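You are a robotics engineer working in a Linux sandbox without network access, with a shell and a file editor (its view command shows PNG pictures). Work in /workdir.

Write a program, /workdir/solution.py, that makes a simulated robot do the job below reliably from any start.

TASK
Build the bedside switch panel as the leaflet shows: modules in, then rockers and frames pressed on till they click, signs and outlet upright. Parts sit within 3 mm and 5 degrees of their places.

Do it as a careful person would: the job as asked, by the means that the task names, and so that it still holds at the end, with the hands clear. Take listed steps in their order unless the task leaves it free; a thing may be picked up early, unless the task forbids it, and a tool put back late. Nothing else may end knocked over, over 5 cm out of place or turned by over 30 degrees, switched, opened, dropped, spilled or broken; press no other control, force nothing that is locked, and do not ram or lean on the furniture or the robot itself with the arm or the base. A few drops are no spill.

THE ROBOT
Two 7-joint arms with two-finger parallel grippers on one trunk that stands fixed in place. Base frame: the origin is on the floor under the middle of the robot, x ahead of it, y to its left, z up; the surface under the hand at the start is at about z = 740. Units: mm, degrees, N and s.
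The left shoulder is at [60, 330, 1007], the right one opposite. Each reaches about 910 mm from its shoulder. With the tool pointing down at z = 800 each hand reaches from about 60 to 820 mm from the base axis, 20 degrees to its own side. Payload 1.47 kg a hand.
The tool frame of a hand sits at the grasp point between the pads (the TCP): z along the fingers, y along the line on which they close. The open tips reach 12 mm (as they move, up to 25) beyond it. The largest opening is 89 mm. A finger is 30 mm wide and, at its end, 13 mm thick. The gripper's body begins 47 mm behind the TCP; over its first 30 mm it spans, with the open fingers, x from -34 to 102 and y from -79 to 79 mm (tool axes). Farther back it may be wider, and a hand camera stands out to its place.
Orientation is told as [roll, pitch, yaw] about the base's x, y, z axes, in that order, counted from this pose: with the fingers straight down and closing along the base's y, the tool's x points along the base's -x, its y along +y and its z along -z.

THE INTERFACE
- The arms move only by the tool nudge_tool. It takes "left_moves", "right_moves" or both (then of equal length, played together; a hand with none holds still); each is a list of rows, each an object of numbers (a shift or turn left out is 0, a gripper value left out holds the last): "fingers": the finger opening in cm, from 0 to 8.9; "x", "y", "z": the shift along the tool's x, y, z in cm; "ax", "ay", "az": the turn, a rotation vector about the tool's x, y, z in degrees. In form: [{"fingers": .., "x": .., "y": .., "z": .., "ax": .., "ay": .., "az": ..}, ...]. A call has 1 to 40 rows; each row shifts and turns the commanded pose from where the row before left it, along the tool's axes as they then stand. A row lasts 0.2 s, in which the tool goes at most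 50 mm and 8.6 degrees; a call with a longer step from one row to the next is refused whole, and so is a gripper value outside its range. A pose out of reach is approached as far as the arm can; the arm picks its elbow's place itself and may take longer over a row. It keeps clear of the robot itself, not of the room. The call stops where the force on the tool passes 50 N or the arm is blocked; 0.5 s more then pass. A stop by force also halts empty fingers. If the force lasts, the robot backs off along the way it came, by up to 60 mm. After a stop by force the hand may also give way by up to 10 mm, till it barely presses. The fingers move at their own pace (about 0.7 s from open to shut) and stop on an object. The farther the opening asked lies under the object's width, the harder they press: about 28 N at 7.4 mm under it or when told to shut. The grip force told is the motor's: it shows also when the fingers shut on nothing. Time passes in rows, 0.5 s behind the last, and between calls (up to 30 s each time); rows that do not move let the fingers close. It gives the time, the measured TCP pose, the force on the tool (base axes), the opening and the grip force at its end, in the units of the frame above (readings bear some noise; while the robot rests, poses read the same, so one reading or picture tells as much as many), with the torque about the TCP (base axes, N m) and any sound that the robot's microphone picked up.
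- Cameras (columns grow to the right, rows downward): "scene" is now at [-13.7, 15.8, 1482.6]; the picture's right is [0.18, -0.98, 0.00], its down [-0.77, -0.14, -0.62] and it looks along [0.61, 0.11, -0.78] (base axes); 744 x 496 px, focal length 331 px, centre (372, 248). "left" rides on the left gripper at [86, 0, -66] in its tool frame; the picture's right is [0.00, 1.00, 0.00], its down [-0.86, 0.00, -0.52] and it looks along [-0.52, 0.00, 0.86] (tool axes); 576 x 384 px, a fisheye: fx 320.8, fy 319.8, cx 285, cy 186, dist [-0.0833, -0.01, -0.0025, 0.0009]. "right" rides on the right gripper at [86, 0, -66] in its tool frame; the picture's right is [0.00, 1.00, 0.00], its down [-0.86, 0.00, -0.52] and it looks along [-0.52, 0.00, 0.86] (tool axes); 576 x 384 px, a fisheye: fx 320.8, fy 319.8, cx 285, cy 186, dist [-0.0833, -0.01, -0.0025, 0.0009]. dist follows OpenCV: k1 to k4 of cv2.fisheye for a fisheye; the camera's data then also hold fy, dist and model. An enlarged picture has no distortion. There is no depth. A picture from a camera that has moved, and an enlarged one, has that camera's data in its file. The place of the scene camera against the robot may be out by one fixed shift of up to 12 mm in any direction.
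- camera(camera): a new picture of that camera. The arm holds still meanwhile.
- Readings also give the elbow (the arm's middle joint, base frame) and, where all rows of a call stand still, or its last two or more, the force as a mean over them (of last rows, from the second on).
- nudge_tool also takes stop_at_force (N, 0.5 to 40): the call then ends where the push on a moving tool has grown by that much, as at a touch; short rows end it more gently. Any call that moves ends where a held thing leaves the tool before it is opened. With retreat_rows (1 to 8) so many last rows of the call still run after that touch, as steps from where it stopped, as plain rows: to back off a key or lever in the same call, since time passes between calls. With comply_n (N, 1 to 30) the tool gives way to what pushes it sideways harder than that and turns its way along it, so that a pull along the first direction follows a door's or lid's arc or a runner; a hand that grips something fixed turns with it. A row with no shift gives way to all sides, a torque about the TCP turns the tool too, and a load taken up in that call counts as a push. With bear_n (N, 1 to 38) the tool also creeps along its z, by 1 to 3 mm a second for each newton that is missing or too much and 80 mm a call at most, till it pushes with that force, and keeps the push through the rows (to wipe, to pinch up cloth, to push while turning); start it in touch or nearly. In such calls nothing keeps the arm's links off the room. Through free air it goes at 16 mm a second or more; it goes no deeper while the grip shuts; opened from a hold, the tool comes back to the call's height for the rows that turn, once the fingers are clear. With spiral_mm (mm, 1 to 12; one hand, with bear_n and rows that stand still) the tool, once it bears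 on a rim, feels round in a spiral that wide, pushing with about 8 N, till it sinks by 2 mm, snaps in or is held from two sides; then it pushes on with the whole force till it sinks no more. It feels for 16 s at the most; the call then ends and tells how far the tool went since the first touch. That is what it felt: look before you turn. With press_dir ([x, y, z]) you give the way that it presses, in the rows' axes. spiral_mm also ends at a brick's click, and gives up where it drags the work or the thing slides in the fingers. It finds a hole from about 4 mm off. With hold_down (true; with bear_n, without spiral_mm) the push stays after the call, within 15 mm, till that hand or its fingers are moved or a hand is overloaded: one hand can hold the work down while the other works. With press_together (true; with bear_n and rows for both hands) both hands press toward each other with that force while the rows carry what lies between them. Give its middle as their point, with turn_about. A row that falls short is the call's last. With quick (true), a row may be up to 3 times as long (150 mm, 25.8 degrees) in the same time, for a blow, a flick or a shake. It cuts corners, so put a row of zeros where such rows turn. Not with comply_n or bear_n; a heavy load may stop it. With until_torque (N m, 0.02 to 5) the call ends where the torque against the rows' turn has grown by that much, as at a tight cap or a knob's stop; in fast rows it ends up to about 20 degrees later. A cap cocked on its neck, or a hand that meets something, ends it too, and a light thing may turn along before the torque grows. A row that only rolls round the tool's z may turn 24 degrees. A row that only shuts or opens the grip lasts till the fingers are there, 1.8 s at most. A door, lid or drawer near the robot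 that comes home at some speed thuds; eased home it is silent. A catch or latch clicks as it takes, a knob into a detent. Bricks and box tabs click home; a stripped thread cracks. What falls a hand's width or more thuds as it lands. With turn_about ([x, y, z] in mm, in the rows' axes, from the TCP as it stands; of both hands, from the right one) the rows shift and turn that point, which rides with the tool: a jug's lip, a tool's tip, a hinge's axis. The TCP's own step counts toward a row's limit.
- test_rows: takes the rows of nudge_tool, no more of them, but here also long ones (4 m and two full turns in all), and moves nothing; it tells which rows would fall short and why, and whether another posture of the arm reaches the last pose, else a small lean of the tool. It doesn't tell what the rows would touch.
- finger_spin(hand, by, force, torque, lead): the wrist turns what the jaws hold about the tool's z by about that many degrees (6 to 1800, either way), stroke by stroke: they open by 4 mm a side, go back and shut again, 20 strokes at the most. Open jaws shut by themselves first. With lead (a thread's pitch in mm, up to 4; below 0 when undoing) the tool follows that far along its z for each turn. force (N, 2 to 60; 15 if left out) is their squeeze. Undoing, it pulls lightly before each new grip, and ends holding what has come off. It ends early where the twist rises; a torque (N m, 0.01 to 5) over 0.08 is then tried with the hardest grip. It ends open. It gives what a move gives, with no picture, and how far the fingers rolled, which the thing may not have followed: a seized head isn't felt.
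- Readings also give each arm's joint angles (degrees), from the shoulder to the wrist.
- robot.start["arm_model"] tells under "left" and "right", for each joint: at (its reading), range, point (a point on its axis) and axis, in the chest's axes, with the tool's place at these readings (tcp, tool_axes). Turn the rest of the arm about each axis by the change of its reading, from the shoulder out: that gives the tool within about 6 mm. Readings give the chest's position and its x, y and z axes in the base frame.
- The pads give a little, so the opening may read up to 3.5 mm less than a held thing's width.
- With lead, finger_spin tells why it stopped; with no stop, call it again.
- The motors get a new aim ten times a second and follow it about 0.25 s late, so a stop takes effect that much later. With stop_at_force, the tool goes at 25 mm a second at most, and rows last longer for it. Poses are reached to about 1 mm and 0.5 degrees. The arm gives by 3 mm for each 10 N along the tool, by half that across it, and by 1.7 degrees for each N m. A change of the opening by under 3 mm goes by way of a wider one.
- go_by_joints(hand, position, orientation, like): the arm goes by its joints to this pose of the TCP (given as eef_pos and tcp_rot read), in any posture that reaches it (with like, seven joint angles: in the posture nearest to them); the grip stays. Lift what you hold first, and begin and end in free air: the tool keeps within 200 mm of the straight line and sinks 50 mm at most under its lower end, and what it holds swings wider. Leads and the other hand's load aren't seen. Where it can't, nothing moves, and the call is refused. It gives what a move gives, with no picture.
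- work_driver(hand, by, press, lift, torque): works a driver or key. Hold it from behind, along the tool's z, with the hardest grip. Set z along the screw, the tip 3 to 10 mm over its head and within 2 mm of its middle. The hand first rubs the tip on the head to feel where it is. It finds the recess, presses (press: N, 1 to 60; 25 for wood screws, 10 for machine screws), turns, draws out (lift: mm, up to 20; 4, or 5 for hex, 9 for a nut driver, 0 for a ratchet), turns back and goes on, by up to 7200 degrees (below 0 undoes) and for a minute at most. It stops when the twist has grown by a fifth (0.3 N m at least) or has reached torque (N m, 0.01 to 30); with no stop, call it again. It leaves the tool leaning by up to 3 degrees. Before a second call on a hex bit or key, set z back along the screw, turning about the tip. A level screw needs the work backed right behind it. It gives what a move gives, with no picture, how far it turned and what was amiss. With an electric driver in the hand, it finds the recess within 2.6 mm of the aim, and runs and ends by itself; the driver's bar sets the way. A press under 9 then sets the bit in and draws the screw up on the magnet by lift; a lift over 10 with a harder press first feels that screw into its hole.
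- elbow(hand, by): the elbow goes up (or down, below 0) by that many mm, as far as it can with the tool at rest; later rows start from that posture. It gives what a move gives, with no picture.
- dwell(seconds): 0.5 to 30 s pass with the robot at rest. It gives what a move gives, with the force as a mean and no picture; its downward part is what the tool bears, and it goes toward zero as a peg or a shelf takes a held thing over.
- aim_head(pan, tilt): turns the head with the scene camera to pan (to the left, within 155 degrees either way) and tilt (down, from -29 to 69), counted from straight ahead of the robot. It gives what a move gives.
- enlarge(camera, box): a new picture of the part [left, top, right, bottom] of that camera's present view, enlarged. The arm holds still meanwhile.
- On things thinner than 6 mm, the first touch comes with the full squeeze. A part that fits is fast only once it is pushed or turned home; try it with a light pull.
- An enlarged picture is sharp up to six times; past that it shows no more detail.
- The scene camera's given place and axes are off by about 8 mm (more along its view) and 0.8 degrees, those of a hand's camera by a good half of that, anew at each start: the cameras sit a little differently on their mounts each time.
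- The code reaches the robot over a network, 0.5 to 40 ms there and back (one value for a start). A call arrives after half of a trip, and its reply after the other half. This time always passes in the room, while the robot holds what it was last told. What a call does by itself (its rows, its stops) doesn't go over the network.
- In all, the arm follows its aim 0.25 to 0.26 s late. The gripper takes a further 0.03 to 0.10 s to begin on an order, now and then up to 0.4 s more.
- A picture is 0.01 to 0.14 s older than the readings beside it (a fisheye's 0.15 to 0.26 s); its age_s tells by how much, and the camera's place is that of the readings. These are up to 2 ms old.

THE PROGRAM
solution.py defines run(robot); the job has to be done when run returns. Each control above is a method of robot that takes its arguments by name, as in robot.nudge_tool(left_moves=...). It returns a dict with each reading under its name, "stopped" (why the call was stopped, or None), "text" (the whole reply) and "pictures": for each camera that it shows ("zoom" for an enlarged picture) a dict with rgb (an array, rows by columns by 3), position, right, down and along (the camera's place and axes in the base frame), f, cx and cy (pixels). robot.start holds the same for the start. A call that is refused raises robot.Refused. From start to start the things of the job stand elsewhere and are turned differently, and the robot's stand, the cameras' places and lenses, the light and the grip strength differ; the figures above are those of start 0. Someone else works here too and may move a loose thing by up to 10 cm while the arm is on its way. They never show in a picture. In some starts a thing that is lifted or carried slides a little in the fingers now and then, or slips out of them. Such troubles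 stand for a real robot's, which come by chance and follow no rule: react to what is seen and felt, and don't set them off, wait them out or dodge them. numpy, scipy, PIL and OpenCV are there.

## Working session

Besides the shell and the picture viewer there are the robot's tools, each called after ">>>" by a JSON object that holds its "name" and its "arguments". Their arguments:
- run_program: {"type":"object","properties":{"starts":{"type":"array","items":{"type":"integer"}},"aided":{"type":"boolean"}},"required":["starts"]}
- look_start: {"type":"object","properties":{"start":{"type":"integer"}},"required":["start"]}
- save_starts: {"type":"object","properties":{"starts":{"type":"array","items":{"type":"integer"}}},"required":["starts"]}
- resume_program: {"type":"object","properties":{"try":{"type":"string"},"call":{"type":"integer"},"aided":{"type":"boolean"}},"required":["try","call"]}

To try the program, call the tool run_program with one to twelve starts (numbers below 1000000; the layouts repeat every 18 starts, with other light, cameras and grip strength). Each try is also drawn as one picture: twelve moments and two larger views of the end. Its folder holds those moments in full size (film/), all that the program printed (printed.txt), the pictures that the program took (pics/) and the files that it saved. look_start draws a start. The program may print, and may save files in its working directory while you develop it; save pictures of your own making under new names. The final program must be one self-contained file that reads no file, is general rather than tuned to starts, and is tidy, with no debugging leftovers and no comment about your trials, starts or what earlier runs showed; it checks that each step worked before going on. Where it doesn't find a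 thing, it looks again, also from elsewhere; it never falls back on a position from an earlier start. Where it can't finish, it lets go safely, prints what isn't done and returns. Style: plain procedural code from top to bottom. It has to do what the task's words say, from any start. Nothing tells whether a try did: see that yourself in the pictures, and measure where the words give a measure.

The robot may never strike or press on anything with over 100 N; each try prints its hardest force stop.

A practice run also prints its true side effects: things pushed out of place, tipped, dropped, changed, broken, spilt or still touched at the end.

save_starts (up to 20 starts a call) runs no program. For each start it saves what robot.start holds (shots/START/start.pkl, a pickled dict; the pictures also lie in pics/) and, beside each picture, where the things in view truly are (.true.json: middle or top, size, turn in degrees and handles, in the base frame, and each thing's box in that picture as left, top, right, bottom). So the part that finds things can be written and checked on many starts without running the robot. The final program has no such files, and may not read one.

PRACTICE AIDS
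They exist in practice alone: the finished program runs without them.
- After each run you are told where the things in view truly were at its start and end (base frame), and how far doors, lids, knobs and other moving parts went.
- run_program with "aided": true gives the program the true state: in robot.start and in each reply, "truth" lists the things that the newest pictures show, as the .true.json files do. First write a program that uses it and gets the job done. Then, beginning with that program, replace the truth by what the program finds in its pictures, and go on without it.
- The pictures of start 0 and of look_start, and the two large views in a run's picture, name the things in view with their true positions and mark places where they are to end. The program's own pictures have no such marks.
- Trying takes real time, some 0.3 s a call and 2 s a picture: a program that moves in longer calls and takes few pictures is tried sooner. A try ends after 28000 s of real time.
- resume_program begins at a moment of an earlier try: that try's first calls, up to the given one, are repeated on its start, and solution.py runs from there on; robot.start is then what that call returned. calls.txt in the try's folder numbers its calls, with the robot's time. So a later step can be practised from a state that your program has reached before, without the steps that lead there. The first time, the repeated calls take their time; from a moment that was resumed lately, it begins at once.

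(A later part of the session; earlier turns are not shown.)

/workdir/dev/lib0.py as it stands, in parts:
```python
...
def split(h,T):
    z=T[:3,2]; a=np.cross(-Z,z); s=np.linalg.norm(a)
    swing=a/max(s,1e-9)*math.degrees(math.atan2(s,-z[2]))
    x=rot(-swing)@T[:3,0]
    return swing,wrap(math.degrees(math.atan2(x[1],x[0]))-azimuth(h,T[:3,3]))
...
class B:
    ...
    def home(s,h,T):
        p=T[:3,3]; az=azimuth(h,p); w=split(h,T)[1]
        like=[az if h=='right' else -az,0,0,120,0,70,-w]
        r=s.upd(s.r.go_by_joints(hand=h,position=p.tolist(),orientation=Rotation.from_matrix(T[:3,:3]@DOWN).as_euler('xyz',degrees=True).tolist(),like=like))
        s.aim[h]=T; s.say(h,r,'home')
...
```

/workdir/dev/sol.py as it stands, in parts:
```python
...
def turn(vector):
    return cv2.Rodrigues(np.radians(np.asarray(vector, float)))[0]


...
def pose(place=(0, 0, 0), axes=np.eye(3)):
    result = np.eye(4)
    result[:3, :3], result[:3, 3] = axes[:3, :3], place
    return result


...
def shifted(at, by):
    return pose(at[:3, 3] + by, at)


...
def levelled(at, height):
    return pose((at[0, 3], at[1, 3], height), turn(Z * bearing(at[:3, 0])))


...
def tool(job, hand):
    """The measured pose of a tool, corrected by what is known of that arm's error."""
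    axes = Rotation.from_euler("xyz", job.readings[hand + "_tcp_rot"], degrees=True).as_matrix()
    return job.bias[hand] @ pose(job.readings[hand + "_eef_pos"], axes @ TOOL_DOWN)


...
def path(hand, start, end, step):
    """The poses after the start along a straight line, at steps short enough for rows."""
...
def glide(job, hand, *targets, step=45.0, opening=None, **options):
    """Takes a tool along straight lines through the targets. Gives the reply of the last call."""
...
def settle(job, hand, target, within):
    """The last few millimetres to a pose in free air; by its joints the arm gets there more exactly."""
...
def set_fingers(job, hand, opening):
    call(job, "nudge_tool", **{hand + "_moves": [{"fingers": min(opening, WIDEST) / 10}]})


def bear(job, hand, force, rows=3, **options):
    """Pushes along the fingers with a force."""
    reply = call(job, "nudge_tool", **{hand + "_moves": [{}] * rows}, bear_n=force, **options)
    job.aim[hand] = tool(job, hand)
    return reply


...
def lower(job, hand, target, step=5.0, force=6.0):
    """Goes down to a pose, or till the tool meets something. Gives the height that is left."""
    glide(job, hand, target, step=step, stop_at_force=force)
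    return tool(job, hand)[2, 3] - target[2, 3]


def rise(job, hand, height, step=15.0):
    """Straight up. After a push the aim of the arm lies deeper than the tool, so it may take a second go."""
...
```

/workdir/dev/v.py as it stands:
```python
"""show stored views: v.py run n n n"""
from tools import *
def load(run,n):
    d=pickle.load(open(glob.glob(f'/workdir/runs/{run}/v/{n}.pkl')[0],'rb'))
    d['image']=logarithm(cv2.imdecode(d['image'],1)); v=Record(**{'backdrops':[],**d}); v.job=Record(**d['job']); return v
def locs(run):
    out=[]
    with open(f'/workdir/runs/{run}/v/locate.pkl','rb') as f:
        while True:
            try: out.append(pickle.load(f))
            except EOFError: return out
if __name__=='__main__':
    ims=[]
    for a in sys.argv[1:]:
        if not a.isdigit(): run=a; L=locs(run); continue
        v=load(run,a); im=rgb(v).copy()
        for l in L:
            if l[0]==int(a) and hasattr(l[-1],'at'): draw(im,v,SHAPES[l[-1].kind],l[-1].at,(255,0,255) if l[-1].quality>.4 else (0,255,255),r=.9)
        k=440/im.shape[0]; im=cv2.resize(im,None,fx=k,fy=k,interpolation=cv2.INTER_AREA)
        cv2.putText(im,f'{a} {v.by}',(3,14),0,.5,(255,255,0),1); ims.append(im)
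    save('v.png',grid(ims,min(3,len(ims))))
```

```bash
cd /workdir; cat dev/wrap.py; cat dev/final.sh dev/build.sh dev/ed.py; cat dev/t43.py
```

```text
"""dev wrapper: logs what sol does"""
import sys,pickle,time,traceback,importlib.util,shutil,os
import numpy as np, cv2
cv2.setNumThreads(1)
np.set_printoptions(suppress=True,precision=1,linewidth=200)
def instrument(sol):
    S=sol; Z=S.Z; st=S.Record(job=None,n=0,calls=0,view=None,t0=time.time(),notes=[],cpu=time.process_time())
    log=open('log.txt','w',buffering=1); os.makedirs('v',exist_ok=True)
    def say(*a): print(f"{st.job.readings['time_s'] if st.job else 0:6.1f} c{st.calls}",*a,file=log)
    def note(*a): say('NOTE',*a); st.notes.append(' '.join(map(str,a)))
    def show(at): return 'None' if at is None else f"{at[:3,3].round(1)} y{S.bearing(at[:3,0]):.0f} u{(at[:3,2]*100).round().astype(int)}"
    def rel(at): return f"{at[:3,3].round(1)} r{S.turn_vector(at).round(1)}"
    def wrap(name,after=None,before=None):
        f=getattr(S,name)
        def g(*a,**k):
            b=before(*a,**k) if before else None
            t=time.process_time(); r=f(*a,**k); st.dt=time.process_time()-t; st.b=b
            if after: after(r,*a,**k)
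            return r
        setattr(S,name,g)
    def a_call(r,job,control,**k):
        st.job=job; st.calls+=1
        if job.readings['time_s']>2000 or len(st.notes)>110: raise SystemExit
        ex=[l for l in r['text'].split('\n') if not l.startswith(('left_','right_','chest','time_s','head pan')) and 'joints allow' not in l and l.strip()] if control not in('enlarge','camera') else []
        ex=[e.replace('the force on the tool changed by as much as was asked','TOUCH').split('; the commanded')[0] for e in ex]
        if ex:
            h=job.hand or 'left'; say('   ',control,ex,'F',job.readings[h+'_contact_force'],'op',job.readings[h+'_opening'])
            if any('limit' in e or 'reach' in e or 'blocked' in e or 'left the' in e or 'thud' in e for e in ex): note(ex[-1][:90])
    wrap('call',a_call)
    def snapshot(job): return {k:v for k,v in vars(job).items() if k not in('robot','readings')}
    def keep(view,job,**kw):
        st.n+=1; st.view=st.n
        im=np.nan_to_num(np.exp(view.image)-20).round().clip(0,255).astype(np.uint8)
        pickle.dump(dict(vars(view),image=cv2.imencode('.png',im)[1],job=snapshot(job),**kw),open(f'v/{st.n}.pkl','wb'))
    wrap('hand_view',lambda v,job,hand,spot,*a: keep(v,job,hand=hand,spot=spot,tool=S.tool(job,hand),by=sys._getframe(2).f_code.co_name))
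    wrap('head_view',lambda v,job: (keep(v,job,by='head'),say('head view',st.n)))
    def a_locate(r,job,kinds,view,spot,reach,guesses=(),fallen=False):
        say('  locate v',st.view,kinds[0],len(kinds),'reach',reach,'->',getattr(r,'kind',''),show(getattr(r,'at',None)),f'q{r.quality:.2f} a{r.agreement:.2f} {st.dt:.1f}s')
        pickle.dump((st.view,kinds,spot,reach,list(guesses),fallen,view.screens,view.white,r),open('v/locate.pkl','ab'))
    wrap('locate',a_locate)
    def a_stock(r,job,view,fallen):
        say('stock',len(job.loose),'missing',S.missing_kinds(job),f'{st.dt:.0f}s')
        if fallen or S.missing_kinds(job): note('stock v',st.view,'missing',S.missing_kinds(job))
    wrap('take_stock',a_stock)
    def a_plan(p,job,part,seat,*a):
        if p is None: note('no plan',part.kind,show(part.at),f'{st.dt:.1f}s'); return
        b=lambda at:f"roll{S.posture(p.hand,at)[1]:.0f} tilt{np.degrees(np.arcsin(at[2,0])):.0f}"
        say(' plan',part.kind,p.hand,f'w{p.width:.0f}/{p.opening:.0f}','slim'*bool(p.slim),b(p.grip),'->',b(p.end),'SEAT' if p.rest is None else show(p.rest),f'{st.dt:.1f}s')
    wrap('choose_plan',a_plan)
    wrap('examine',lambda r,job,part,*a: say(' examine',r,part.kind,show(part.at),'moved',(part.at-st.b[1])[:3,3].round(1)) or (not r and note('gone',part.kind,'v',st.view)) or (part.kind!=st.b[0] and note('kind',st.b[0],'is',part.kind)),lambda job,part,*a:(part.kind,part.at))
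    wrap('inspect',lambda r,job,hand,part: S.beyond_doubt(r) or note('doubt',part.kind,'v',st.view))
    wrap('go_by_joints',lambda r,job,hand,target,*a: r is None and note('refused',hand,show(target)))
    wrap('travel',lambda r,job,hand,target,*a: r or note('travel failed',hand,show(target)))
    wrap('take',lambda r,job,part,plan: say(' take',r is not None,'off',(S.tool(job,plan.hand)-plan.grip)[:3,3].round(1),'op',S.opening_of(job,plan.hand)) or (r is None and note('take failed',part.kind)))
    wrap('put_down',lambda r,job,part,seat,plan: say(' put down',part.kind,show(part.at)))
    wrap('lower',lambda r,job,hand,target,*a: say('   lower left',round(r,1),'xy',(S.tool(job,hand)-target)[:2,3].round(1)))
    def a_held(r,view,thing,guess):
        pickle.dump((st.view,[k for k,s in S.SHAPES.items() if s is thing][0],guess,view.screens,r),open('v/held.pkl','ab'))
        st.held=r; say('  held v',st.view,'None' if r is None else rel(S.inverse(guess)@r),f'q{getattr(view,"note",0):.2f}','in tool',None if r is None else (S.inverse(S.tool(st.job,st.job.hand))@r)[:3,3].round(1))
        if r is None or not S.alike(r,guess,5,8): note('held v',st.view,'None' if r is None else rel(S.inverse(guess)@r))
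    wrap('sight_held',a_held)
    def a_seat(r,job,view,seat):
        say('  seat','None' if r is None else rel(S.inverse(st.b)@r),f'a{getattr(job,"note",0):.2f}','' if r is None or st.held is None else 'MISS '+rel(S.inverse(r)@st.held)); st.held=None
        if r is None: note('seat not seen v',st.view)
    wrap('sight_seat',a_seat,lambda job,view,seat: job.panel@seat.at)
    wrap('line_up',lambda r,job,hand,part,*a: r is None and note('line_up refused',part.kind))
    wrap('bear',lambda r,job,hand,force,**k: note('spiral' if k else f'bear{force}'))
    wrap('press_home',lambda r,job,hand,part,seat,plan,place: say('  press',r,rel(S.inverse(place)@S.tool(job,hand)@plan.held)) or (not r and note('press failed',part.kind)))
    wrap('sits_well',lambda r,job,hand,seat: say('  sits',r,rel(job.miss),f'a{job.note:.2f}') or (not r and note('not sitting',seat.kind,'v',st.view)))
    wrap('mark_dropped',None,lambda job,hand,part: note('DROP',part.kind,show(S.tool(job,hand))))
    wrap('make_room',None,lambda job,part: note('make room',part.kind))
    wrap('fill',lambda r,job,seat: say('== END',seat.kind,S.is_done(job,seat),f'real {time.time()-st.t0:.0f} cpu {time.process_time()-st.cpu:.0f}'),lambda job,seat: say('== FILL',seat.kind,seat.at[0,3].round(1)))
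    wrap('get_bearings',lambda r,job: say('bearings',r,show(job.panel),'mat',rel(S.inverse(job.panel)@job.mat) if r else '',{h:rel(job.mount[h]) for h in job.mount},{h:(job.bias[h]@job.panel-job.panel)[:3,3].round(1) for h in job.bias}))
    P=float(open('/workdir/dev/drop.txt').read()); rng=np.random.default_rng(); own=S.travel
    def dropping(job,hand,target,load=S.NOTHING):
        if len(load) and sys._getframe(1).f_code.co_name=='put_in' and rng.random()<P:
            w=S.opening_of(job,hand); first,*way=S.route(job,hand,job.aim[hand],target,S.CARRY_HEIGHT+max(S.overhang(job.aim[hand],load),S.overhang(target,load)))
            S.glide(job,hand,first,step=25)
            ps=S.between(hand,first,way[-1],20); d=S.length((way[-1]-first)[:3,3])/20
            k=int(np.clip(20-rng.uniform(15,110)/d,2,19)); S.swing(job,hand,ps[k])
            if S.holding(job,hand,w):
                S.glide(job,hand,ps[min(20,k+max(1,int(45/d)))],step=rng.uniform(8,30),opening=w+6); S.set_fingers(job,hand,max(w-9,2)); note('INJECT')
            return False
        return own(job,hand,target,load)
    S.travel=dropping
    return st,say
def run(robot):
    shutil.copy('/workdir/dev/sol.py','sol_used.py')
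    spec=importlib.util.spec_from_file_location('sol','sol_used.py'); sol=importlib.util.module_from_spec(spec); spec.loader.exec_module(sol)
    st,say=instrument(sol)
    try: sol.run(robot)
    except SystemExit: say('ABORT'); print('ABORT')
    except Exception: say(traceback.format_exc()); print('CRASH',traceback.format_exc()[-500:])
    open('notes.txt','w').write('; '.join(st.notes)+'\n')
    print(f'real {time.time()-st.t0:.0f} cpu {time.process_time()-st.cpu:.0f};','; '.join(st.notes)[:60])
cd /workdir; cat src/0*.py | grep -v '# DEBUG' | python3 -c "
import sys,re
s=sys.stdin.read(); s=re.sub(r'\n{4,}','\n\n\n',s); open('solution.py','w').write(s)"
python3 -m py_compile solution.py; wc -l solution.py
cd /workdir; cat src/0*.py > dev/sol.py; wc -l dev/sol.py
def edit(p,*pairs):
    p='/workdir/'+p; s=open(p).read()
    for a,b in zip(pairs[::2],pairs[1::2]):
        if isinstance(a,tuple):
            i=s.index(a[0]); j=s.index(a[1],i) if a[1] else len(s); s=s[:i]+b+s[j:]
        else:
            assert s.count(a)==1,(p,a,s.count(a)); s=s.replace(a,b)
    open(p,'w').write(s)
from v import *
import sol,os
cv2.setNumThreads(1)
SEATS=LEAFLET_STEPS[0]+LEAFLET_STEPS[1]
def test(v,seat,done):
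    job=Record(**vars(v.job)); job.done=[s for s in done if s is not seat]; thing=SHAPES[seat.kind]
    fingers=v.fingers; v.screens=fingers+[(job.panel@seat.at,thing.hull)]
    place=sight_seat(job,v,seat)
    if place is None: return None
    v.screens=fingers+[(place@inverse(seat.at),assembly(job).blocks)]
    at=fit(thing,place,[v],(2,1.2,.8,.5),(1,1,2,1,1,1),pose(Z*30))
    mark=Record(**{**vars(thing),'shares':thing.shares*(thing.points[:,2]>thing.hull[-1,0,2]+1)*((np.abs(thing.points[:,:2])<20).all(1))*2})
    return agreement(v,thing,at,.7),agreement(v,mark,at,.7),alike(at@pose(Z*30),place@pose(Z*30),2.2,4)
def one(a):
    run,n,filled=a
    v=load(run,n); v.fingers=v.screens[:1]
    done=[s for s in SEATS if any(d.kind==s.kind and abs(d.at[0,3]-s.at[0,3])<1 for d in v.job.done)]
    own=min(SEATS,key=lambda s:length(moved(v.job.panel@s.at,Z*27)[:2]-v.spot[:2])); done=done+[own]
    out=[]
    for s in SEATS:
        if length((v.job.panel@s.at)[:2,3]-v.spot[:2])<(60 if v.by=='sits_well' else 100):
            r=test(v,s,done)
            if r: out.append((run,n,s.kind,any(s is d for d in done),s is own,*r))
    return out
if __name__=='__main__':
    import multiprocessing as mp
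    J=[('025_start46',n,1) for n in range(35,47)]+[('025_start39',n,1) for n in range(28,38)]
    for p in glob.glob('/workdir/runs/025*/v/[0-9]*.pkl'):
        if pickle.load(open(p,'rb'))['by']=='sits_well': J.append((p.split('/')[3],int(os.path.basename(p)[:-4]),1))
    R=sum(mp.Pool(2).map(one,J),[])
    for name,sel in (('own',lambda r:r[4]),('filled',lambda r:r[3] and not r[4]),('empty',lambda r:not r[3])):
        A=np.array([r[5:] for r in R if sel(r)],float); print(name,len(A),'a',np.percentile(A[:,0],(0,5,50,95,100)),'mark',np.percentile(A[:,1],(0,5,50,95,100)),'alike',A[:,2].mean().round(2))
    for r in R:
        if r[4] and (r[5]<.75 or r[6]<.6 or not r[7]) or not r[3] and (r[5]>.55 or r[6]>.4): print(r[:5],np.round(r[5:],2))
```

```bash
cd /workdir; cat runs/02*/log.txt 2>/dev/null | grep -o "\['[^]]*\]" | sed 's/[0-9.-]\+/N/g' | sort | uniq -c | sort -rn | head -30; ls runs | tail -12; for r in 025_start39 025_start46 025_start53; do echo $r; cat runs/$r/notes.txt; done
```

```text
    704 ['stops so far: N, the hardest at N N']
    190 ['stopped in row N (left hand): TOUCH']
     97 ['stopped in row N (right hand): TOUCH']
     84 ['narrow module', 'narrow module']
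     68 ['heard: snap', 'stopped in row N (left hand): TOUCH']
     63 ['heard: snap']
     30 ['the left tool went since the first touch: [N, N, N]
     26 ['heard: snap', 'stopped in row N (right hand): TOUCH']
     12 ['stops so far: N, the hardest at N N', 'stopped in row N (right hand): TOUCH']
     10 ['frame']
      9 ['the right tool went since the first touch: [N, N, N]
      6 ['stops so far: N, the hardest at N N', 'stopped in row N (left hand): TOUCH']
      5 ['heard: snap', 'stops so far: N, the hardest at N N']
      4 ['narrow module']
      3 ['stopped (left hand): the held thing left the tool']
      3 ['right hand out of reach, approached as far as the arm can: row N (row N: joint N at its end (N is at the shoulder); short by N mm and N degrees)']
      2 ['wide module']
      2 ['stopped in row N (right hand): the held thing left the tool']
      2 ['heard: snap', 'stops so far: N, the hardest at N N', 'stopped in row N (left hand): TOUCH']
      2 ['heard: pop']
      2 ['blue rocker']
      1 ['stops so far: N, the hardest at N N', 'stopped (right hand): the force on the tool passed its limit at N N (the readings are from after the stop)']
      1 ['stopped in row N (left hand): the held thing left the tool']
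      1 ['heard: thud, thud']
      1 ['heard: snap', 'stops so far: N, the hardest at N N', 'stopped in row N (right hand): TOUCH']
023_start1
023_start4
023_start5
023_start6
024_start19
024_start25
025_start39
025_start42
025_start46
025_start48
025_start51
025_start53
025_start39
refused left [376.9 173.1 871.8] y-26 u[ 51 -25 -82]; press failed wide module; DROP wide module [430.3 116.8 830.9] y91 u[  -1   -6 -100]; doubt wide module v 28; doubt wide module v 29; doubt wide module v 31; doubt wide module v 33; take failed wide module; doubt wide module v 35; held v 91 [ 0.5  0.8 -5.7] r[-0.2 -0.7  0.3]
025_start46
refused left [369.9 178.9 864.2] y-26 u[ 52 -25 -82]; bear6; bear6; spiral; held v 33 [ 2.   0.2 -4.7] r[ 0.  -3.6  0.5]; stopped (left hand): the held thing left the tool; line_up refused narrow module; DROP narrow module [429.9  43.  831.6] y-90 u[   1    5 -100]; doubt narrow module v 35; take failed narrow module; take failed narrow module; take failed narrow module; take failed narrow module; doubt narrow module v 42; take failed narrow module; doubt narrow module v 45; refused left [616.6 353.6 917. ] y2 u[ 80   3 -60]; held v 73 [-3.3  0.7  0. ] r[ 0.4 10.8 -0.9]; bear6; spiral
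025_start53
take failed wide module; bear6; bear6; spiral; travel failed left [559.9 248.7 778.1] y-9 u[   0    0 -100]; DROP orange rocker [530.9 252.7 844.5] y29 u[   0    0 -100]; held v 99 [ 0.7  0.2 -5.2] r[-0.6 -0.1  0.6]
```

```bash
cd /workdir; cat dev/v.py dev/ends.py; cat dev/t32.py; grep -h DROP runs/*/log.txt | wc -l; for r in runs/*/; do if [ -f $r/log.txt ] && ! grep -q INJECT $r/log.txt; then grep -H DROP $r/log.txt; fi; done
```

```text
"""show stored views: v.py run n n n"""
from tools import *
def load(run,n):
    d=pickle.load(open(glob.glob(f'/workdir/runs/{run}/v/{n}.pkl')[0],'rb'))
    d['image']=logarithm(cv2.imdecode(d['image'],1)); v=Record(**{'backdrops':[],**d}); v.job=Record(**d['job']); return v
def locs(run):
    out=[]
    with open(f'/workdir/runs/{run}/v/locate.pkl','rb') as f:
        while True:
            try: out.append(pickle.load(f))
            except EOFError: return out
if __name__=='__main__':
    ims=[]
    for a in sys.argv[1:]:
        if not a.isdigit(): run=a; L=locs(run); continue
        v=load(run,a); im=rgb(v).copy()
        for l in L:
            if l[0]==int(a) and hasattr(l[-1],'at'): draw(im,v,SHAPES[l[-1].kind],l[-1].at,(255,0,255) if l[-1].quality>.4 else (0,255,255),r=.9)
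        k=440/im.shape[0]; im=cv2.resize(im,None,fx=k,fy=k,interpolation=cv2.INTER_AREA)
        cv2.putText(im,f'{a} {v.by}',(3,14),0,.5,(255,255,0),1); ims.append(im)
    save('v.png',grid(ims,min(3,len(ims))))
"""contact sheet of the panels at the end: ends.py 025"""
import sys,glob,cv2,numpy as np
ims=[]
for r in sorted(sum([glob.glob(f'/workdir/runs/{a}_*') for a in sys.argv[1:]],[])):
    im=cv2.imread(sorted(glob.glob(r+'/film/*.png'))[-1]); h=cv2.cvtColor(im,cv2.COLOR_BGR2HSV).astype(float)
    f=lambda m:cv2.blur(m.astype(np.float32),(61,21))
    s=(h[...,1]>110)&(h[...,2]>70)
    m=np.minimum.reduce([f(s&(abs(h[...,0]-c)<12)) for c in (66,105,16)]); m[:im.shape[0]//3]=0
    y,x=np.nonzero(m>=m.max()*.9); c=(x.mean()+28,y.mean())
    cut=cv2.resize(cv2.getRectSubPix(im,(150,56),c),None,fx=4,fy=4,interpolation=cv2.INTER_CUBIC); cv2.putText(cut,r.split('/')[-1],(3,16),0,.6,(0,255,255),2); ims.append(cut)
ims+=[ims[0]*0]*(len(ims)%2)
cv2.imwrite('/workdir/pics/ends.png',np.vstack([np.hstack(ims[k:k+2]) for k in range(0,len(ims),2)]))
"""re-run inspect on stored views: t32.py run n n n  (part = the loose one nearest the spot)"""
from v import *
import sol
def redo(run,n,fallen=None,kind=None):
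    v=load(run,n); job=v.job; job.readings={}
    part=min(job.loose,key=lambda p:length(moved(p.at,SHAPES[p.kind].middle)-v.spot))
    if fallen is not None: part.fallen=fallen
    sol.hand_view=lambda *a:v
    f=sol.locate; L=[]
    def g(*a): r=f(*a); L.append((a[4],r)); return r
    sol.locate=g; t=time.time(); r=sol.inspect(job,v.hand,part); sol.locate=f
    print(run,n,part.kind,'fallen'*part.fallen,f'{time.time()-t:.1f}s')
    for reach,x in L:
        if x.kind==part.kind or x is r: print('   *'[3*(x is r)],reach,x.kind,show(x.at),f'L{x.level:.0f} w{x.worth:.0f} q{x.quality:.2f} a{x.agreement:.2f}')
    return v,r
if __name__=='__main__':
    ims=[]; fallen=None
    for a in sys.argv[1:]:
        if a=='F': fallen=True; continue
        if not a.isdigit(): run=a; continue
        v,r=redo(run,a,fallen); im=rgb(v).copy(); v.backdrops=[]; v.screens=[]; draw(im,v,SHAPES[r.kind],r.at,r=1.1)
        k=440/im.shape[0]; im=cv2.resize(im,None,fx=k,fy=k,interpolation=cv2.INTER_AREA); cv2.putText(im,a,(3,14),0,.5,(255,255,0),1); ims.append(im)
    save('v.png',grid(ims,min(3,len(ims))))
60
runs/015_start16//log.txt:1627.6 c1131 NOTE DROP frame [593.4 218.5 750. ] y0 u[  0   0 100]
runs/021_start11//log.txt: 131.3 c78 NOTE DROP wide module [585.5 342.4 857.4] y91 u[   0    0 -100]
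runs/021_start11//log.txt: 283.1 c202 NOTE DROP wide module [ 582.9 -122.   855.5] y22 u[-22  -9 -97]
runs/021_start15//log.txt: 691.0 c514 NOTE DROP yellow rocker [453.5  90.  844.7] y62 u[   0    1 -100]
runs/025_start39//log.txt: 239.6 c170 NOTE DROP wide module [430.3 116.8 830.9] y91 u[  -1   -6 -100]
runs/025_start46//log.txt: 317.5 c238 NOTE DROP narrow module [429.9  43.  831.6] y-90 u[   1    5 -100]
runs/025_start53//log.txt: 611.7 c453 NOTE DROP orange rocker [530.9 252.7 844.5] y29 u[   0    0 -100]
```

```bash
cd /workdir; grep -H -B12 -A8 "heard: pop" runs/02*/log.txt | cut -c1-230 | head -70; grep -H "passed its limit" runs/02*/log.txt | cut -c1-250; grep -B22 -A3 "DROP" runs/025_start39/log.txt | cut -c1-200
```

```text
runs/021_start13/log.txt- 818.0 c623    lower left 0.2 xy [-0.   0.7]
runs/021_start13/log.txt- 818.9 c624  take True off [0.4 0.7 0.5] op 86.2
runs/021_start13/log.txt- 825.1 c629   held v 83 [ 0.9  0.4 -0.7] r[ 1.1  0.4 -0.4] q0.66 in tool [ 2.6  0.  15.9]
runs/021_start13/log.txt- 825.1 c629   seat [ 0.1 -0.2 -0.5] r[0.  0.  0.1] a0.98 MISS [ 0.9  0.2 51.8] r[ 1.1  0.5 -0.6]
runs/021_start13/log.txt- 828.2 c631    lower left -0.3 xy [-0.  -0.1]
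runs/021_start13/log.txt- 829.9 c634   held v 84 [-0.1  0.1  0. ] r[-0.3 -0.3 -0.1] q0.63 in tool [ 2.8  0.2 15.8]
runs/021_start13/log.txt- 829.9 c634   seat [ 0.2  0.3 -0.9] r[0. 0. 0.] a0.99 MISS [-0.4 -0.1 18.6] r[-0.6 -0.4  0. ]
runs/021_start13/log.txt- 834.5 c635     nudge_tool ['stopped in row 15 (right hand): TOUCH'] F [-0.2, -0.5, 2.4] op 86.2
runs/021_start13/log.txt- 834.5 c635    lower left 3.3 xy [ 0.2 -0.1]
runs/021_start13/log.txt- 835.6 c636     nudge_tool ['heard: snap'] F [-1.1, -3.1, 5.9] op 86.2
runs/021_start13/log.txt- 835.6 c636 NOTE bear6
runs/021_start13/log.txt- 835.6 c636   press True [-0.2  0.  -0.1] r[-0.6 -0.3  0. ]
runs/021_start13/log.txt: 837.3 c637     nudge_tool ['heard: pop'] F [0.1, 0.6, 0.3] op 88.7
runs/021_start13/log.txt- 839.3 c639 == END frame True real 1318 cpu 125
runs/021_start13/log.txt- 839.3 c639 == FILL frame 133.5
runs/021_start13/log.txt- 839.3 c639  plan frame right w86/89  roll-10 tilt0 -> roll57 tilt0 SEAT 0.2s
runs/021_start13/log.txt- 844.1 c644   locate v 85 frame 1 reach 14 -> frame [ 417.8 -328.   749.3] y170 u[  0   0 100] q0.77 a1.00 1.7s
runs/021_start13/log.txt- 844.1 c644  examine True frame [ 417.8 -328.   749.3] y170 u[  0   0 100] moved [ 1.5 -0.5 -0.8]
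runs/021_start13/log.txt- 844.1 c644  plan frame right w86/89  roll-10 tilt-0 -> roll57 tilt0 SEAT 0.2s
runs/021_start13/log.txt- 849.4 c647    lower left 0.2 xy [-0.3  0.1]
runs/021_start13/log.txt- 851.2 c649    lower left -0.1 xy [-0.6  0.1]
--
runs/025_start42/log.txt- 857.8 c671   held v 89 [ 0.3  0.  -0. ] r[-0.4 -0.3 -0.1] q0.53 in tool [-0.7  0.2 15.3]
runs/025_start42/log.txt- 857.8 c671   seat [-0.6  0.3  0. ] r[ 0.  0. -0.] a0.98 MISS [ 1.1 -0.3 18.3] r[-0.4 -0.4 -0.3]
runs/025_start42/log.txt- 860.1 c674   held v 90 [ 0.3 -0.4  0.1] r[ 0.1 -0.1  0.1] q0.61 in tool [-1.  -0.3 15.3]
runs/025_start42/log.txt- 860.1 c674   seat [ 0.1 -0.3  0. ] r[0. 0. 0.] a0.99 MISS [ 0.1 -0.4 18.2] r[0.1 0.1 0.2]
runs/025_start42/log.txt- 864.3 c675     nudge_tool ['stopped in row 14 (right hand): TOUCH'] F [-0.4, -0.6, 1.9] op 86.0
runs/025_start42/log.txt- 864.3 c675    lower left 2.9 xy [ 0.2 -0.9]
runs/025_start42/log.txt- 865.4 c676 NOTE bear6
runs/025_start42/log.txt- 867.8 c677     nudge_tool ['the right tool went since the first touch: [0.0, 0.0, 0.7]', 'stopped in row 3 (right hand): it sank and bears again, or is held from two sides'] F [-1.3, -1.8, 2.9] op 86.0
runs/025_start42/log.txt- 867.8 c677 NOTE spiral
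runs/025_start42/log.txt- 868.9 c678     nudge_tool ['heard: snap'] F [-4.6, -7.2, 14.1] op 86.0
runs/025_start42/log.txt- 868.9 c678 NOTE bear14
runs/025_start42/log.txt- 868.9 c678   press True [ 0.9  0.2 -0.6] r[-0.4 -0.3  0. ]
runs/025_start42/log.txt: 871.0 c679     nudge_tool ['heard: pop'] F [-0.7, 0.3, 0.7] op 88.6
runs/025_start42/log.txt- 873.8 c682 == END frame True real 1552 cpu 130
runs/025_start42/log.txt- 873.8 c682 == FILL frame 133.5
runs/025_start42/log.txt- 873.8 c682  plan frame right w86/89  roll12 tilt1 -> roll63 tilt0 SEAT 0.2s
runs/025_start42/log.txt- 878.3 c686   locate v 91 frame 1 reach 14 -> frame [ 438.8 -443.6  749.1] y174 u[  0   0 100] q0.77 a0.99 1.2s
runs/025_start42/log.txt- 878.3 c686  examine True frame [ 438.8 -443.6  749.1] y174 u[  0   0 100] moved [-1.3  0.4 -1.5]
runs/025_start42/log.txt- 878.3 c686  plan frame right w86/89  roll11 tilt0 -> roll63 tilt0 SEAT 0.1s
runs/025_start42/log.txt- 883.9 c689    lower left -0.7 xy [-0.1 -0.4]
runs/025_start42/log.txt- 885.7 c691    lower left 0.0 xy [ 0.9 -0.6]
runs/023_start6/log.txt: 743.8 c501     go_by_joints ['stops so far: 1, the hardest at 50 N', 'stopped (right hand): the force on the tool passed its limit at 50 N (the readings are from after the stop)'] F [1.0, 0.4, 0.5] op 49.5
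runs/023_start6/log.txt: 743.8 c501 NOTE stopped (right hand): the force on the tool passed its limit at 50 N (the readings are fro
 188.3 c131 == FILL wide module -29.3
 188.3 c131  plan wide module right w48/60  roll-32 tilt1 -> roll40 tilt0 SEAT 0.2s
 202.7 c141   locate v 23 red rocker 1 reach 10 -> red rocker [640.8 -49.5 749.9] y-9 u[  0   0 100] q0.86 a0.99 1.3s
 202.7 c141   locate v 23 purple rocker 1 reach 10 -> purple rocker [645.8  29.4 750. ] y-171 u[  0   0 100] q0.81 a0.98 1.5s
 202.7 c141   locate v 23 wide module 2 reach 14 -> wide module [690.1 -56.6 741. ] y169 u[  5  -2 100] q0.61 a0.91 3.3s
 202.7 c141  examine True wide module [690.1 -56.6 741. ] y169 u[  5  -2 100] moved [-2.   0.5  0.3]
 202.7 c141  plan wide module right w48/60  roll-34 tilt-3 -> roll40 tilt0 SEAT 0.2s
 213.2 c144    lower left 0.4 xy [ 0.3 -0.2]
 214.9 c145  take True off [ 0.3 -0.1  0.8] op 49.1
 220.1 c150   held v 24 [-1.8  0.3  0. ] r[ 0.4  2.9 -0.1] q0.64 in tool [ 6.   0.1 47.4]
 220.1 c150   seat [0.2 0.1 0. ] r[0.  0.  0.1] a0.98 MISS [-1.7  0.1 61.2] r[ 0.2  2.6 -0.4]
 223.0 c152    lower left 0.0 xy [ 0.1 -0.2]
 224.8 c155   held v 25 [ 0.1 -0.2 -0. ] r[ 0.1 -0.3 -0.2] q0.66 in tool [ 5.8 -0.2 47.8]
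 224.8 c155   seat [-0.6 -0.4  0. ] r[0. 0. 0.] a0.87 MISS [ 0.7  0.4 23.7] r[ 0.1 -0.2 -0.2]
 229.3 c161   held v 26 [ 0.6 -0.  -0. ] r[ 0.  -0.8  0.2] q0.61 in tool [ 5.1 -0.3 47.8]
 229.3 c161   seat [ 0.2 -0.3  0. ] r[0. 0. 0.] a0.88 MISS [ 1.3 -0.6 23.7] r[ 0.1 -1.  -0. ]
 231.7 c164   held v 27 [-0.5  0.5  0. ] r[-0.1  1.7  0.4] q0.59 in tool [ 5.4 -0.1 48.9]
 231.7 c164   seat [-0.2  0.2  0. ] r[ 0.  0. -0.] a0.86 MISS [-0.5  0.4 23.3] r[-0.1  1.7  0.4]
 237.9 c169     nudge_tool ['stopped in row 10 (right hand): TOUCH'] F [0.8, 0.8, 2.9] op 40.7
 237.9 c169    lower left 8.8 xy [0.8 0.9]
 237.9 c169   press False [-1.1  1.1  6.4] r[0.4 0.1 0.1]
 237.9 c169 NOTE press failed wide module
 239.6 c170 NOTE DROP wide module [430.3 116.8 830.9] y91 u[  -1   -6 -100]
 244.0 c175   locate v 28 wide module 1 reach 80 -> wide module [495.8 208.3 779.3] y150 u[ 93  13 -35] q0.21 a0.34 9.2s
 244.0 c175   locate v 28 wide module 1 reach 80 -> wide module [427.  119.4 809.3] y91 u[ 31  -4 -95] q0.38 a0.68 8.8s
 244.0 c175 NOTE doubt wide module v 28
```

```bash
cd /workdir; ls runs/025_start42 runs/025_start42/film; sed -n 675,684p runs/025_start42/calls.txt | cut -c1-400; grep -l "pop" runs/*/log.txt runs/*/printed.txt runs/*/calls.txt 2>/dev/null
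```

```text
runs/025_start42:
__pycache__
calls.txt
film
film.png
log.txt
notes.txt
pics
printed.txt
sol_used.py
solution.py
v

runs/025_start42/film:
00_0s.png
01_33s.png
02_57s.png
03_111s.png
04_170s.png
05_234s.png
06_289s.png
07_398s.png
08_549s.png
09_716s.png
10_797s.png
11_907s.png
675 864.3 s nudge_tool
676 865.4 s nudge_tool
677 867.8 s nudge_tool
678 868.9 s nudge_tool
679 871.0 s nudge_tool
680 871.9 s nudge_tool
681 872.7 s nudge_tool
682 873.8 s nudge_tool
683 876.0 s go_by_joints
684 877.3 s go_by_joints
runs/021_start13/log.txt
runs/025_start42/log.txt
```

```bash
cd /workdir; grep -h -A4 "== FILL frame\|heard" runs/025_start42/log.txt | tail -70 | cut -c1-200; grep -H "heard" runs/*/log.txt | grep -v "heard: snap" | cut -c1-200
```

```text
--
 525.0 c404     nudge_tool ['heard: snap', 'stopped in row 6 (right hand): TOUCH'] F [-0.5, -0.6, -0.2] op 50.0
 525.0 c404    lower left 2.0 xy [-0.2 -0.3]
 525.0 c404   press True [ 0.2 -0.1 -0.5] r[0.1 0.1 0.1]
 528.4 c407 == END blue rocker True real 1043 cpu 98
 528.4 c407 == FILL orange rocker -29.3
--
 578.7 c442     nudge_tool ['heard: snap'] F [-0.4, -0.9, 5.1] op 50.0
 578.7 c442    lower left 2.2 xy [0.6 0.5]
 578.7 c442   press True [-0.3  0.7  0. ] r[-0.3 -0.4  0.5]
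 582.1 c445 == END orange rocker True real 1116 cpu 105
 582.1 c445 == FILL yellow rocker 44.5
--
 615.2 c475     nudge_tool ['heard: snap'] F [-2.0, -3.3, 6.9] op 50.1
 615.2 c475 NOTE bear6
 615.2 c475   press True [ 0.6  0.  -0.3] r[0.2 0.1 0.5]
 619.0 c478 == END yellow rocker True real 1176 cpu 110
 619.0 c478 == FILL yellow rocker 24.2
--
 678.9 c524     nudge_tool ['heard: snap'] F [-0.7, 0.7, 3.3] op 49.9
 678.9 c524    lower left 1.9 xy [ 0.4 -0.3]
 678.9 c524   press True [ 0.6  0.4 -0.6] r[-0.2 -0.4  0.3]
 681.8 c527 == END yellow rocker True real 1263 cpu 115
 681.8 c527 == FILL purple rocker 64.8
--
 743.6 c574     nudge_tool ['heard: snap', 'stopped in row 6 (right hand): TOUCH'] F [-0.2, 0.2, 1.0] op 50.2
 743.6 c574    lower left 2.6 xy [ 0.8 -0.1]
 743.6 c574   press True [-0.4  0.6 -0.2] r[-0.1 -0.4 -0.7]
 746.5 c577 == END purple rocker True real 1364 cpu 121
 746.5 c577 == FILL frame -133.5
 746.5 c577  plan frame right w86/89  roll3 tilt-0 -> roll34 tilt0 SEAT 0.1s
 752.9 c582   locate v 79 frame 1 reach 14 -> frame [449.8 267.4 749.4] y60 u[  0   0 100] q0.80 a0.98 0.6s
 752.9 c582  examine True frame [449.8 267.4 749.4] y60 u[  0   0 100] moved [ 1.1  0.2 -0.7]
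 752.9 c582  plan frame left w86/89  roll69 tilt-0 -> roll-46 tilt0 SEAT 0.1s
--
 793.8 c615     nudge_tool ['heard: snap'] F [-2.0, 2.0, 6.0] op 86.2
 793.8 c615 NOTE bear6
 793.8 c615   press True [-1.2  0.3 -0.3] r[-0.2 -0.6  0.2]
 797.4 c618 == END frame True real 1435 cpu 125
 797.4 c618 == FILL frame -44.5
 797.4 c618  plan frame left w86/89  roll8 tilt-0 -> roll-38 tilt0 SEAT 0.2s
 800.2 c621   locate v 84 frame 1 reach 14 -> frame [285.2 218.7 749.1] y162 u[  0   0 100] q0.70 a0.99 0.9s
 800.2 c621  examine True frame [285.2 218.7 749.1] y162 u[  0   0 100] moved [ 0.7  1.  -1.6]
 800.2 c621  plan frame left w86/89  roll8 tilt0 -> roll-38 tilt0 SEAT 0.1s
--
 825.0 c641     nudge_tool ['heard: snap', 'stopped in row 14 (left hand): TOUCH'] F [-1.2, 2.2, -0.6] op 86.2
 825.0 c641    lower left 2.2 xy [0.1 1. ]
 825.0 c641   press True [-1.3  0.2 -0.8] r[-0.2  0.   0.3]
 827.7 c644 == END frame True real 1481 cpu 127
 827.7 c644 == FILL frame 44.5
 827.7 c644  plan frame right w86/89  roll-65 tilt1 -> roll50 tilt0 SEAT 0.1s
 836.4 c651   locate v 87 frame 1 reach 14 -> frame [ 294.3 -407.5  749.4] y96 u[  0   0 100] q0.76 a1.00 0.8s
 836.4 c651  examine True frame [ 294.3 -407.5  749.4] y96 u[  0   0 100] moved [-1.   0.6 -1.6]
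 836.4 c651  plan frame right w86/89  roll-65 tilt-0 -> roll50 tilt0 SEAT 0.1s
--
 868.9 c678     nudge_tool ['heard: snap'] F [-4.6, -7.2, 14.1] op 86.0
 868.9 c678 NOTE bear14
 868.9 c678   press True [ 0.9  0.2 -0.6] r[-0.4 -0.3  0. ]
 871.0 c679     nudge_tool ['heard: pop'] F [-0.7, 0.3, 0.7] op 88.6
 873.8 c682 == END frame True real 1552 cpu 130
 873.8 c682 == FILL frame 133.5
 873.8 c682  plan frame right w86/89  roll12 tilt1 -> roll63 tilt0 SEAT 0.2s
 878.3 c686   locate v 91 frame 1 reach 14 -> frame [ 438.8 -443.6  749.1] y174 u[  0   0 100] q0.77 a0.99 1.2s
 878.3 c686  examine True frame [ 438.8 -443.6  749.1] y174 u[  0   0 100] moved [-1.3  0.4 -1.5]
 878.3 c686  plan frame right w86/89  roll11 tilt0 -> roll63 tilt0 SEAT 0.1s
--
 899.7 c703     nudge_tool ['heard: snap', 'stopped in row 14 (right hand): TOUCH'] F [-1.2, -2.8, -0.7] op 86.1
 899.7 c703    lower left 1.7 xy [ 0. -1.]
 899.7 c703   press True [ 1.2  0.  -1.1] r[ 0.  -0.  -0.3]
 902.9 c706 == END frame True real 1594 cpu 133
runs/021_start13/log.txt: 837.3 c637     nudge_tool ['heard: pop'] F [0.1, 0.6, 0.3] op 88.7
runs/023_start1/log.txt: 542.5 c371     nudge_tool ['heard: thud, thud'] F [-0.1, -0.6, -0.6] op 40.3
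runs/023_start1/log.txt: 542.5 c371 NOTE heard: thud, thud
runs/025_start42/log.txt: 871.0 c679     nudge_tool ['heard: pop'] F [-0.7, 0.3, 0.7] op 88.6
```

```bash
cd /workdir; cat > solution.py <<'EOF'
import numpy as np
def run(robot):
    def show(tag, r):
        extra=[l for l in r['text'].split('\n') if not l.startswith(('left_','right_','chest','time_s','head pan')) and 'joints allow' not in l and l.strip()]
        print(tag, r['right_eef_pos'], r['right_tcp_rot'], 'F', r['right_contact_force'], 'T', r['right_torque'], 'op', r['right_opening'], [e[:80] for e in extra if 'truth' not in e][:3])
    def truth():
        r=robot.camera(camera='right')
        for t in r.get('truth',[]):
            s=str(t)
            if 'frame' in s or 'panel' in s or 'plate' in s: print('    ',s[:260])
    show('start', robot.start)
    show('bear14', robot.nudge_tool(right_moves=[{}]*3, bear_n=14)); truth()
    show('dwell', robot.dwell(seconds=0.5))
    show('open', robot.nudge_tool(right_moves=[{'fingers':8.9}])); truth()
    show('shut', robot.nudge_tool(right_moves=[{'fingers':7.8}]))
    for k in range(4):
        show('pull', robot.nudge_tool(right_moves=[{'z':-0.1}]*2+[{}]*2))
    truth()
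EOF
```

```text
(no output)
```

>>> {"name": "resume_program", "arguments": {"try": "025_start42", "call": 677, "aided": true}}

```text
start 42: the program ran to its end; ended at 883 s after 11 calls; force stops 0; side effects: panel frame is still touched; picture: runs/026_start42/film.png
truly, at the start (base frame, mm): wide switch module middle [519.0, 11.0, 767.0], turned 54.0 degrees; wide switch module middle [522.0, -182.0, 767.0], turned 110.0 degrees; wide switch module middle [548.0, 275.0, 767.0], turned -23.0 degrees; wide switch module middle [459.0, -182.0, 767.0], turned 6.0 degrees; narrow switch module middle [419.0, 75.0, 767.0], turned -12.0 degrees; narrow switch module middle [589.0, -123.0, 762.0], turned 94.0 degrees; narrow switch module middle [448.0, 7.0, 767.0], turned 176.0 degrees; outlet module middle [448.0, -293.0, 768.0], turned -90.0 degrees; wide rocker middle [518.0, -66.0, 754.0], turned 66.0 degrees; wide rocker middle [528.0, 80.0, 754.0], turned -90.0 degrees; wide rocker middle [594.0, -277.0, 744.0], turned 175.0 degrees; wide rocker middle [591.0, 42.0, 744.0], turned -178.0 degrees; narrow rocker middle [619.0, 206.0, 744.0], turned -31.0 degrees; narrow rocker middle [563.0, -388.0, 754.0], turned 126.0 degrees; narrow rocker middle [586.0, -32.0, 744.0], turned -16.0 degrees; cover frame middle [285.0, 219.0, 756.0], turned -18.0 degrees
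truly, at the end (base frame, mm): wide switch module middle [328.0, 56.0, 773.0], turned 90.0 degrees; wide switch module middle [327.0, -3.0, 773.0], turned 89.0 degrees; wide switch module middle [329.0, 86.0, 773.0], turned -91.0 degrees; wide switch module middle [327.0, -33.0, 773.0], turned 89.0 degrees; narrow switch module middle [326.0, -87.0, 773.0], turned 89.0 degrees; narrow switch module middle [326.0, -127.0, 773.0], turned 89.0 degrees; narrow switch module middle [326.0, -107.0, 773.0], turned -91.0 degrees; outlet module middle [326.0, -196.0, 774.0], turned -91.0 degrees; wide rocker middle [329.0, 86.0, 790.0], turned -90.0 degrees; wide rocker middle [328.0, 56.0, 790.0], turned -90.0 degrees; wide rocker middle [327.0, -3.0, 790.0], turned -90.0 degrees; wide rocker middle [327.0, -33.0, 790.0], turned -90.0 degrees; narrow rocker middle [326.0, -87.0, 790.0], turned -92.0 degrees; narrow rocker middle [326.0, -107.0, 791.0], turned -92.0 degrees; narrow rocker middle [325.0, -127.0, 790.0], turned -92.0 degrees; cover frame middle [327.0, -18.0, 784.0], turned -91.0 degrees
start [325.8, -106.7, 792.3] [0.6, 0.6, -91.4] F [2.5, -1.3, -1.1] T [-0.02, 0.19, 0.0] op 86.0 ['the right tool went since the first touch: [-4.5, -2.5, -0.5]', 'heard: pop, pop', 'stopped in row 3 (right hand): it sank and bears again, or is held from two side']
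bear14 [326.3, -106.9, 792.2] [0.5, 0.6, -91.5] F [-1.3, -8.3, 16.4] T [-0.12, 0.29, -0.01] op 86.0 []
     {'name': 'cover frame', 'centre': [327.0, -18.0, 784.0], 'size': [86.0, 86.0, 12.0], 'yaw': -91.0, 'tilt': 0, 'foot_top_z': [778.0, 790.0]}
dwell [326.3, -106.9, 792.2] [0.5, 0.6, -91.5] F [-2.6, -7.5, 14.5] T [-0.09, 0.32, -0.05] op 86.0 []
open [326.3, -106.9, 792.2] [0.5, 0.6, -91.5] F [0.4, -0.7, -0.2] T [-0.01, 0.02, -0.02] op 88.7 []
     {'name': 'cover frame', 'centre': [327.0, -18.0, 784.0], 'size': [86.0, 86.0, 12.0], 'yaw': -91.0, 'tilt': 0, 'foot_top_z': [778.0, 790.0]}
shut [326.3, -106.9, 792.6] [0.5, 0.6, -91.5] F [0.1, 0.8, -0.1] T [0.01, 0.02, -0.02] op 86.2 []
pull [326.3, -106.8, 792.6] [0.5, 0.6, -91.5] F [0.4, -5.9, 10.1] T [-0.08, 0.33, 0.09] op 86.2 []
pull [326.3, -106.8, 792.6] [0.5, 0.6, -91.5] F [0.8, -3.9, 5.4] T [-0.05, 0.34, 0.06] op 86.2 []
pull [325.4, -105.7, 792.8] [0.9, 0.6, -91.5] F [0.5, 0.1, 0.3] T [0.0, -0.02, 0.01] op 86.2 ['heard: pop']
pull [325.8, -106.2, 794.0] [1.0, 0.6, -91.5] F [0.0, -1.1, -1.0] T [0.02, 0.0, -0.02] op 86.2 []
     {'name': 'cover frame', 'centre': [327.0, -18.0, 784.0], 'size': [86.0, 86.0, 12.0], 'yaw': -91.0, 'tilt': 0, 'foot_top_z': [778.0, 790.0]}
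```

```bash
cd /workdir; cat > dev/exp.py <<'EOF'
import sys; sys.path.insert(0,'/workdir/dev')
import numpy as np, sol as S
from sol import X,Y,Z,pose,shifted
np.set_printoptions(suppress=True,precision=1,linewidth=200)
def make(robot,hand='right'):
    job=S.Record(robot=robot,readings=dict(robot.start),clicks=0,clicked=False,sounds=[],hand=hand,aim={},bias={h:np.eye(4) for h in S.SIDES})
    for h in S.SIDES: job.aim[h]=S.tool(job,h)
    own=S.call
    def call(job,control,**k):
        r=own(job,control,**k)
        extra=[l for l in r['text'].split('\n') if l.startswith(('heard','stopped','the '))]
        if control not in('camera','enlarge') and (extra or job.loud): print(' ',job.tag,r[hand+'_eef_pos'],'F',r[hand+'_contact_force'],'op',r[hand+'_opening'],[e[:50] for e in extra])
        return r
    S.call=call; job.loud=False; job.tag=''
    return job
def truth(job,word,cam='right'):
    for t in job.robot.camera(camera=cam).get('truth',[]):
        if any(w in t['name'] for w in word.split('|')): print('    ',t['name'],t['centre'],t['yaw'],t.get('tilt'))
EOF
cat > solution.py <<'EOF'
import sys; sys.path.insert(0,'/workdir/dev')
from exp import *
def run(robot):
    job=make(robot); h='right'; home=S.levelled(S.tool(job,h),792.3)@pose(axes=np.diag([1.,-1,-1]))
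    job.tag='lift'; job.loud=True
    for k in range(4): S.glide(job,h,shifted(job.aim[h],Z*2.5),step=0.7)
    S.rise(job,h,50); job.loud=False
    truth(job,'narrow rocker|frame')
    S.glide(job,h,shifted(job.aim[h],np.array([0,-260,0]))); S.lower(job,h,shifted(job.aim[h],Z*-90)); S.set_fingers(job,h,89); S.rise(job,h,90)
    S.set_fingers(job,h,0)
    for y,x in ((-87,326),(-107,326),(-127,325),(-33,327)):
        job.tag=f'rocker {y}'
        at=pose((x,y,794+25+12),home@pose(axes=S.turn(Z*90))) if False else pose((x,y,794+25+12),home)
        at=pose(at[:3,3],S.turn(Z*-90)@at[:3,:3])
        S.glide(job,h,shifted(at,Z*15)); S.settle(job,h,at,.5); job.loud=True
        S.lower(job,h,shifted(at,Z*-16),2,3); S.bear(job,h,6); S.bear(job,h,12); job.loud=False; S.rise(job,h,25)
    truth(job,'narrow rocker|frame')
EOF
```

```text
(no output)
```

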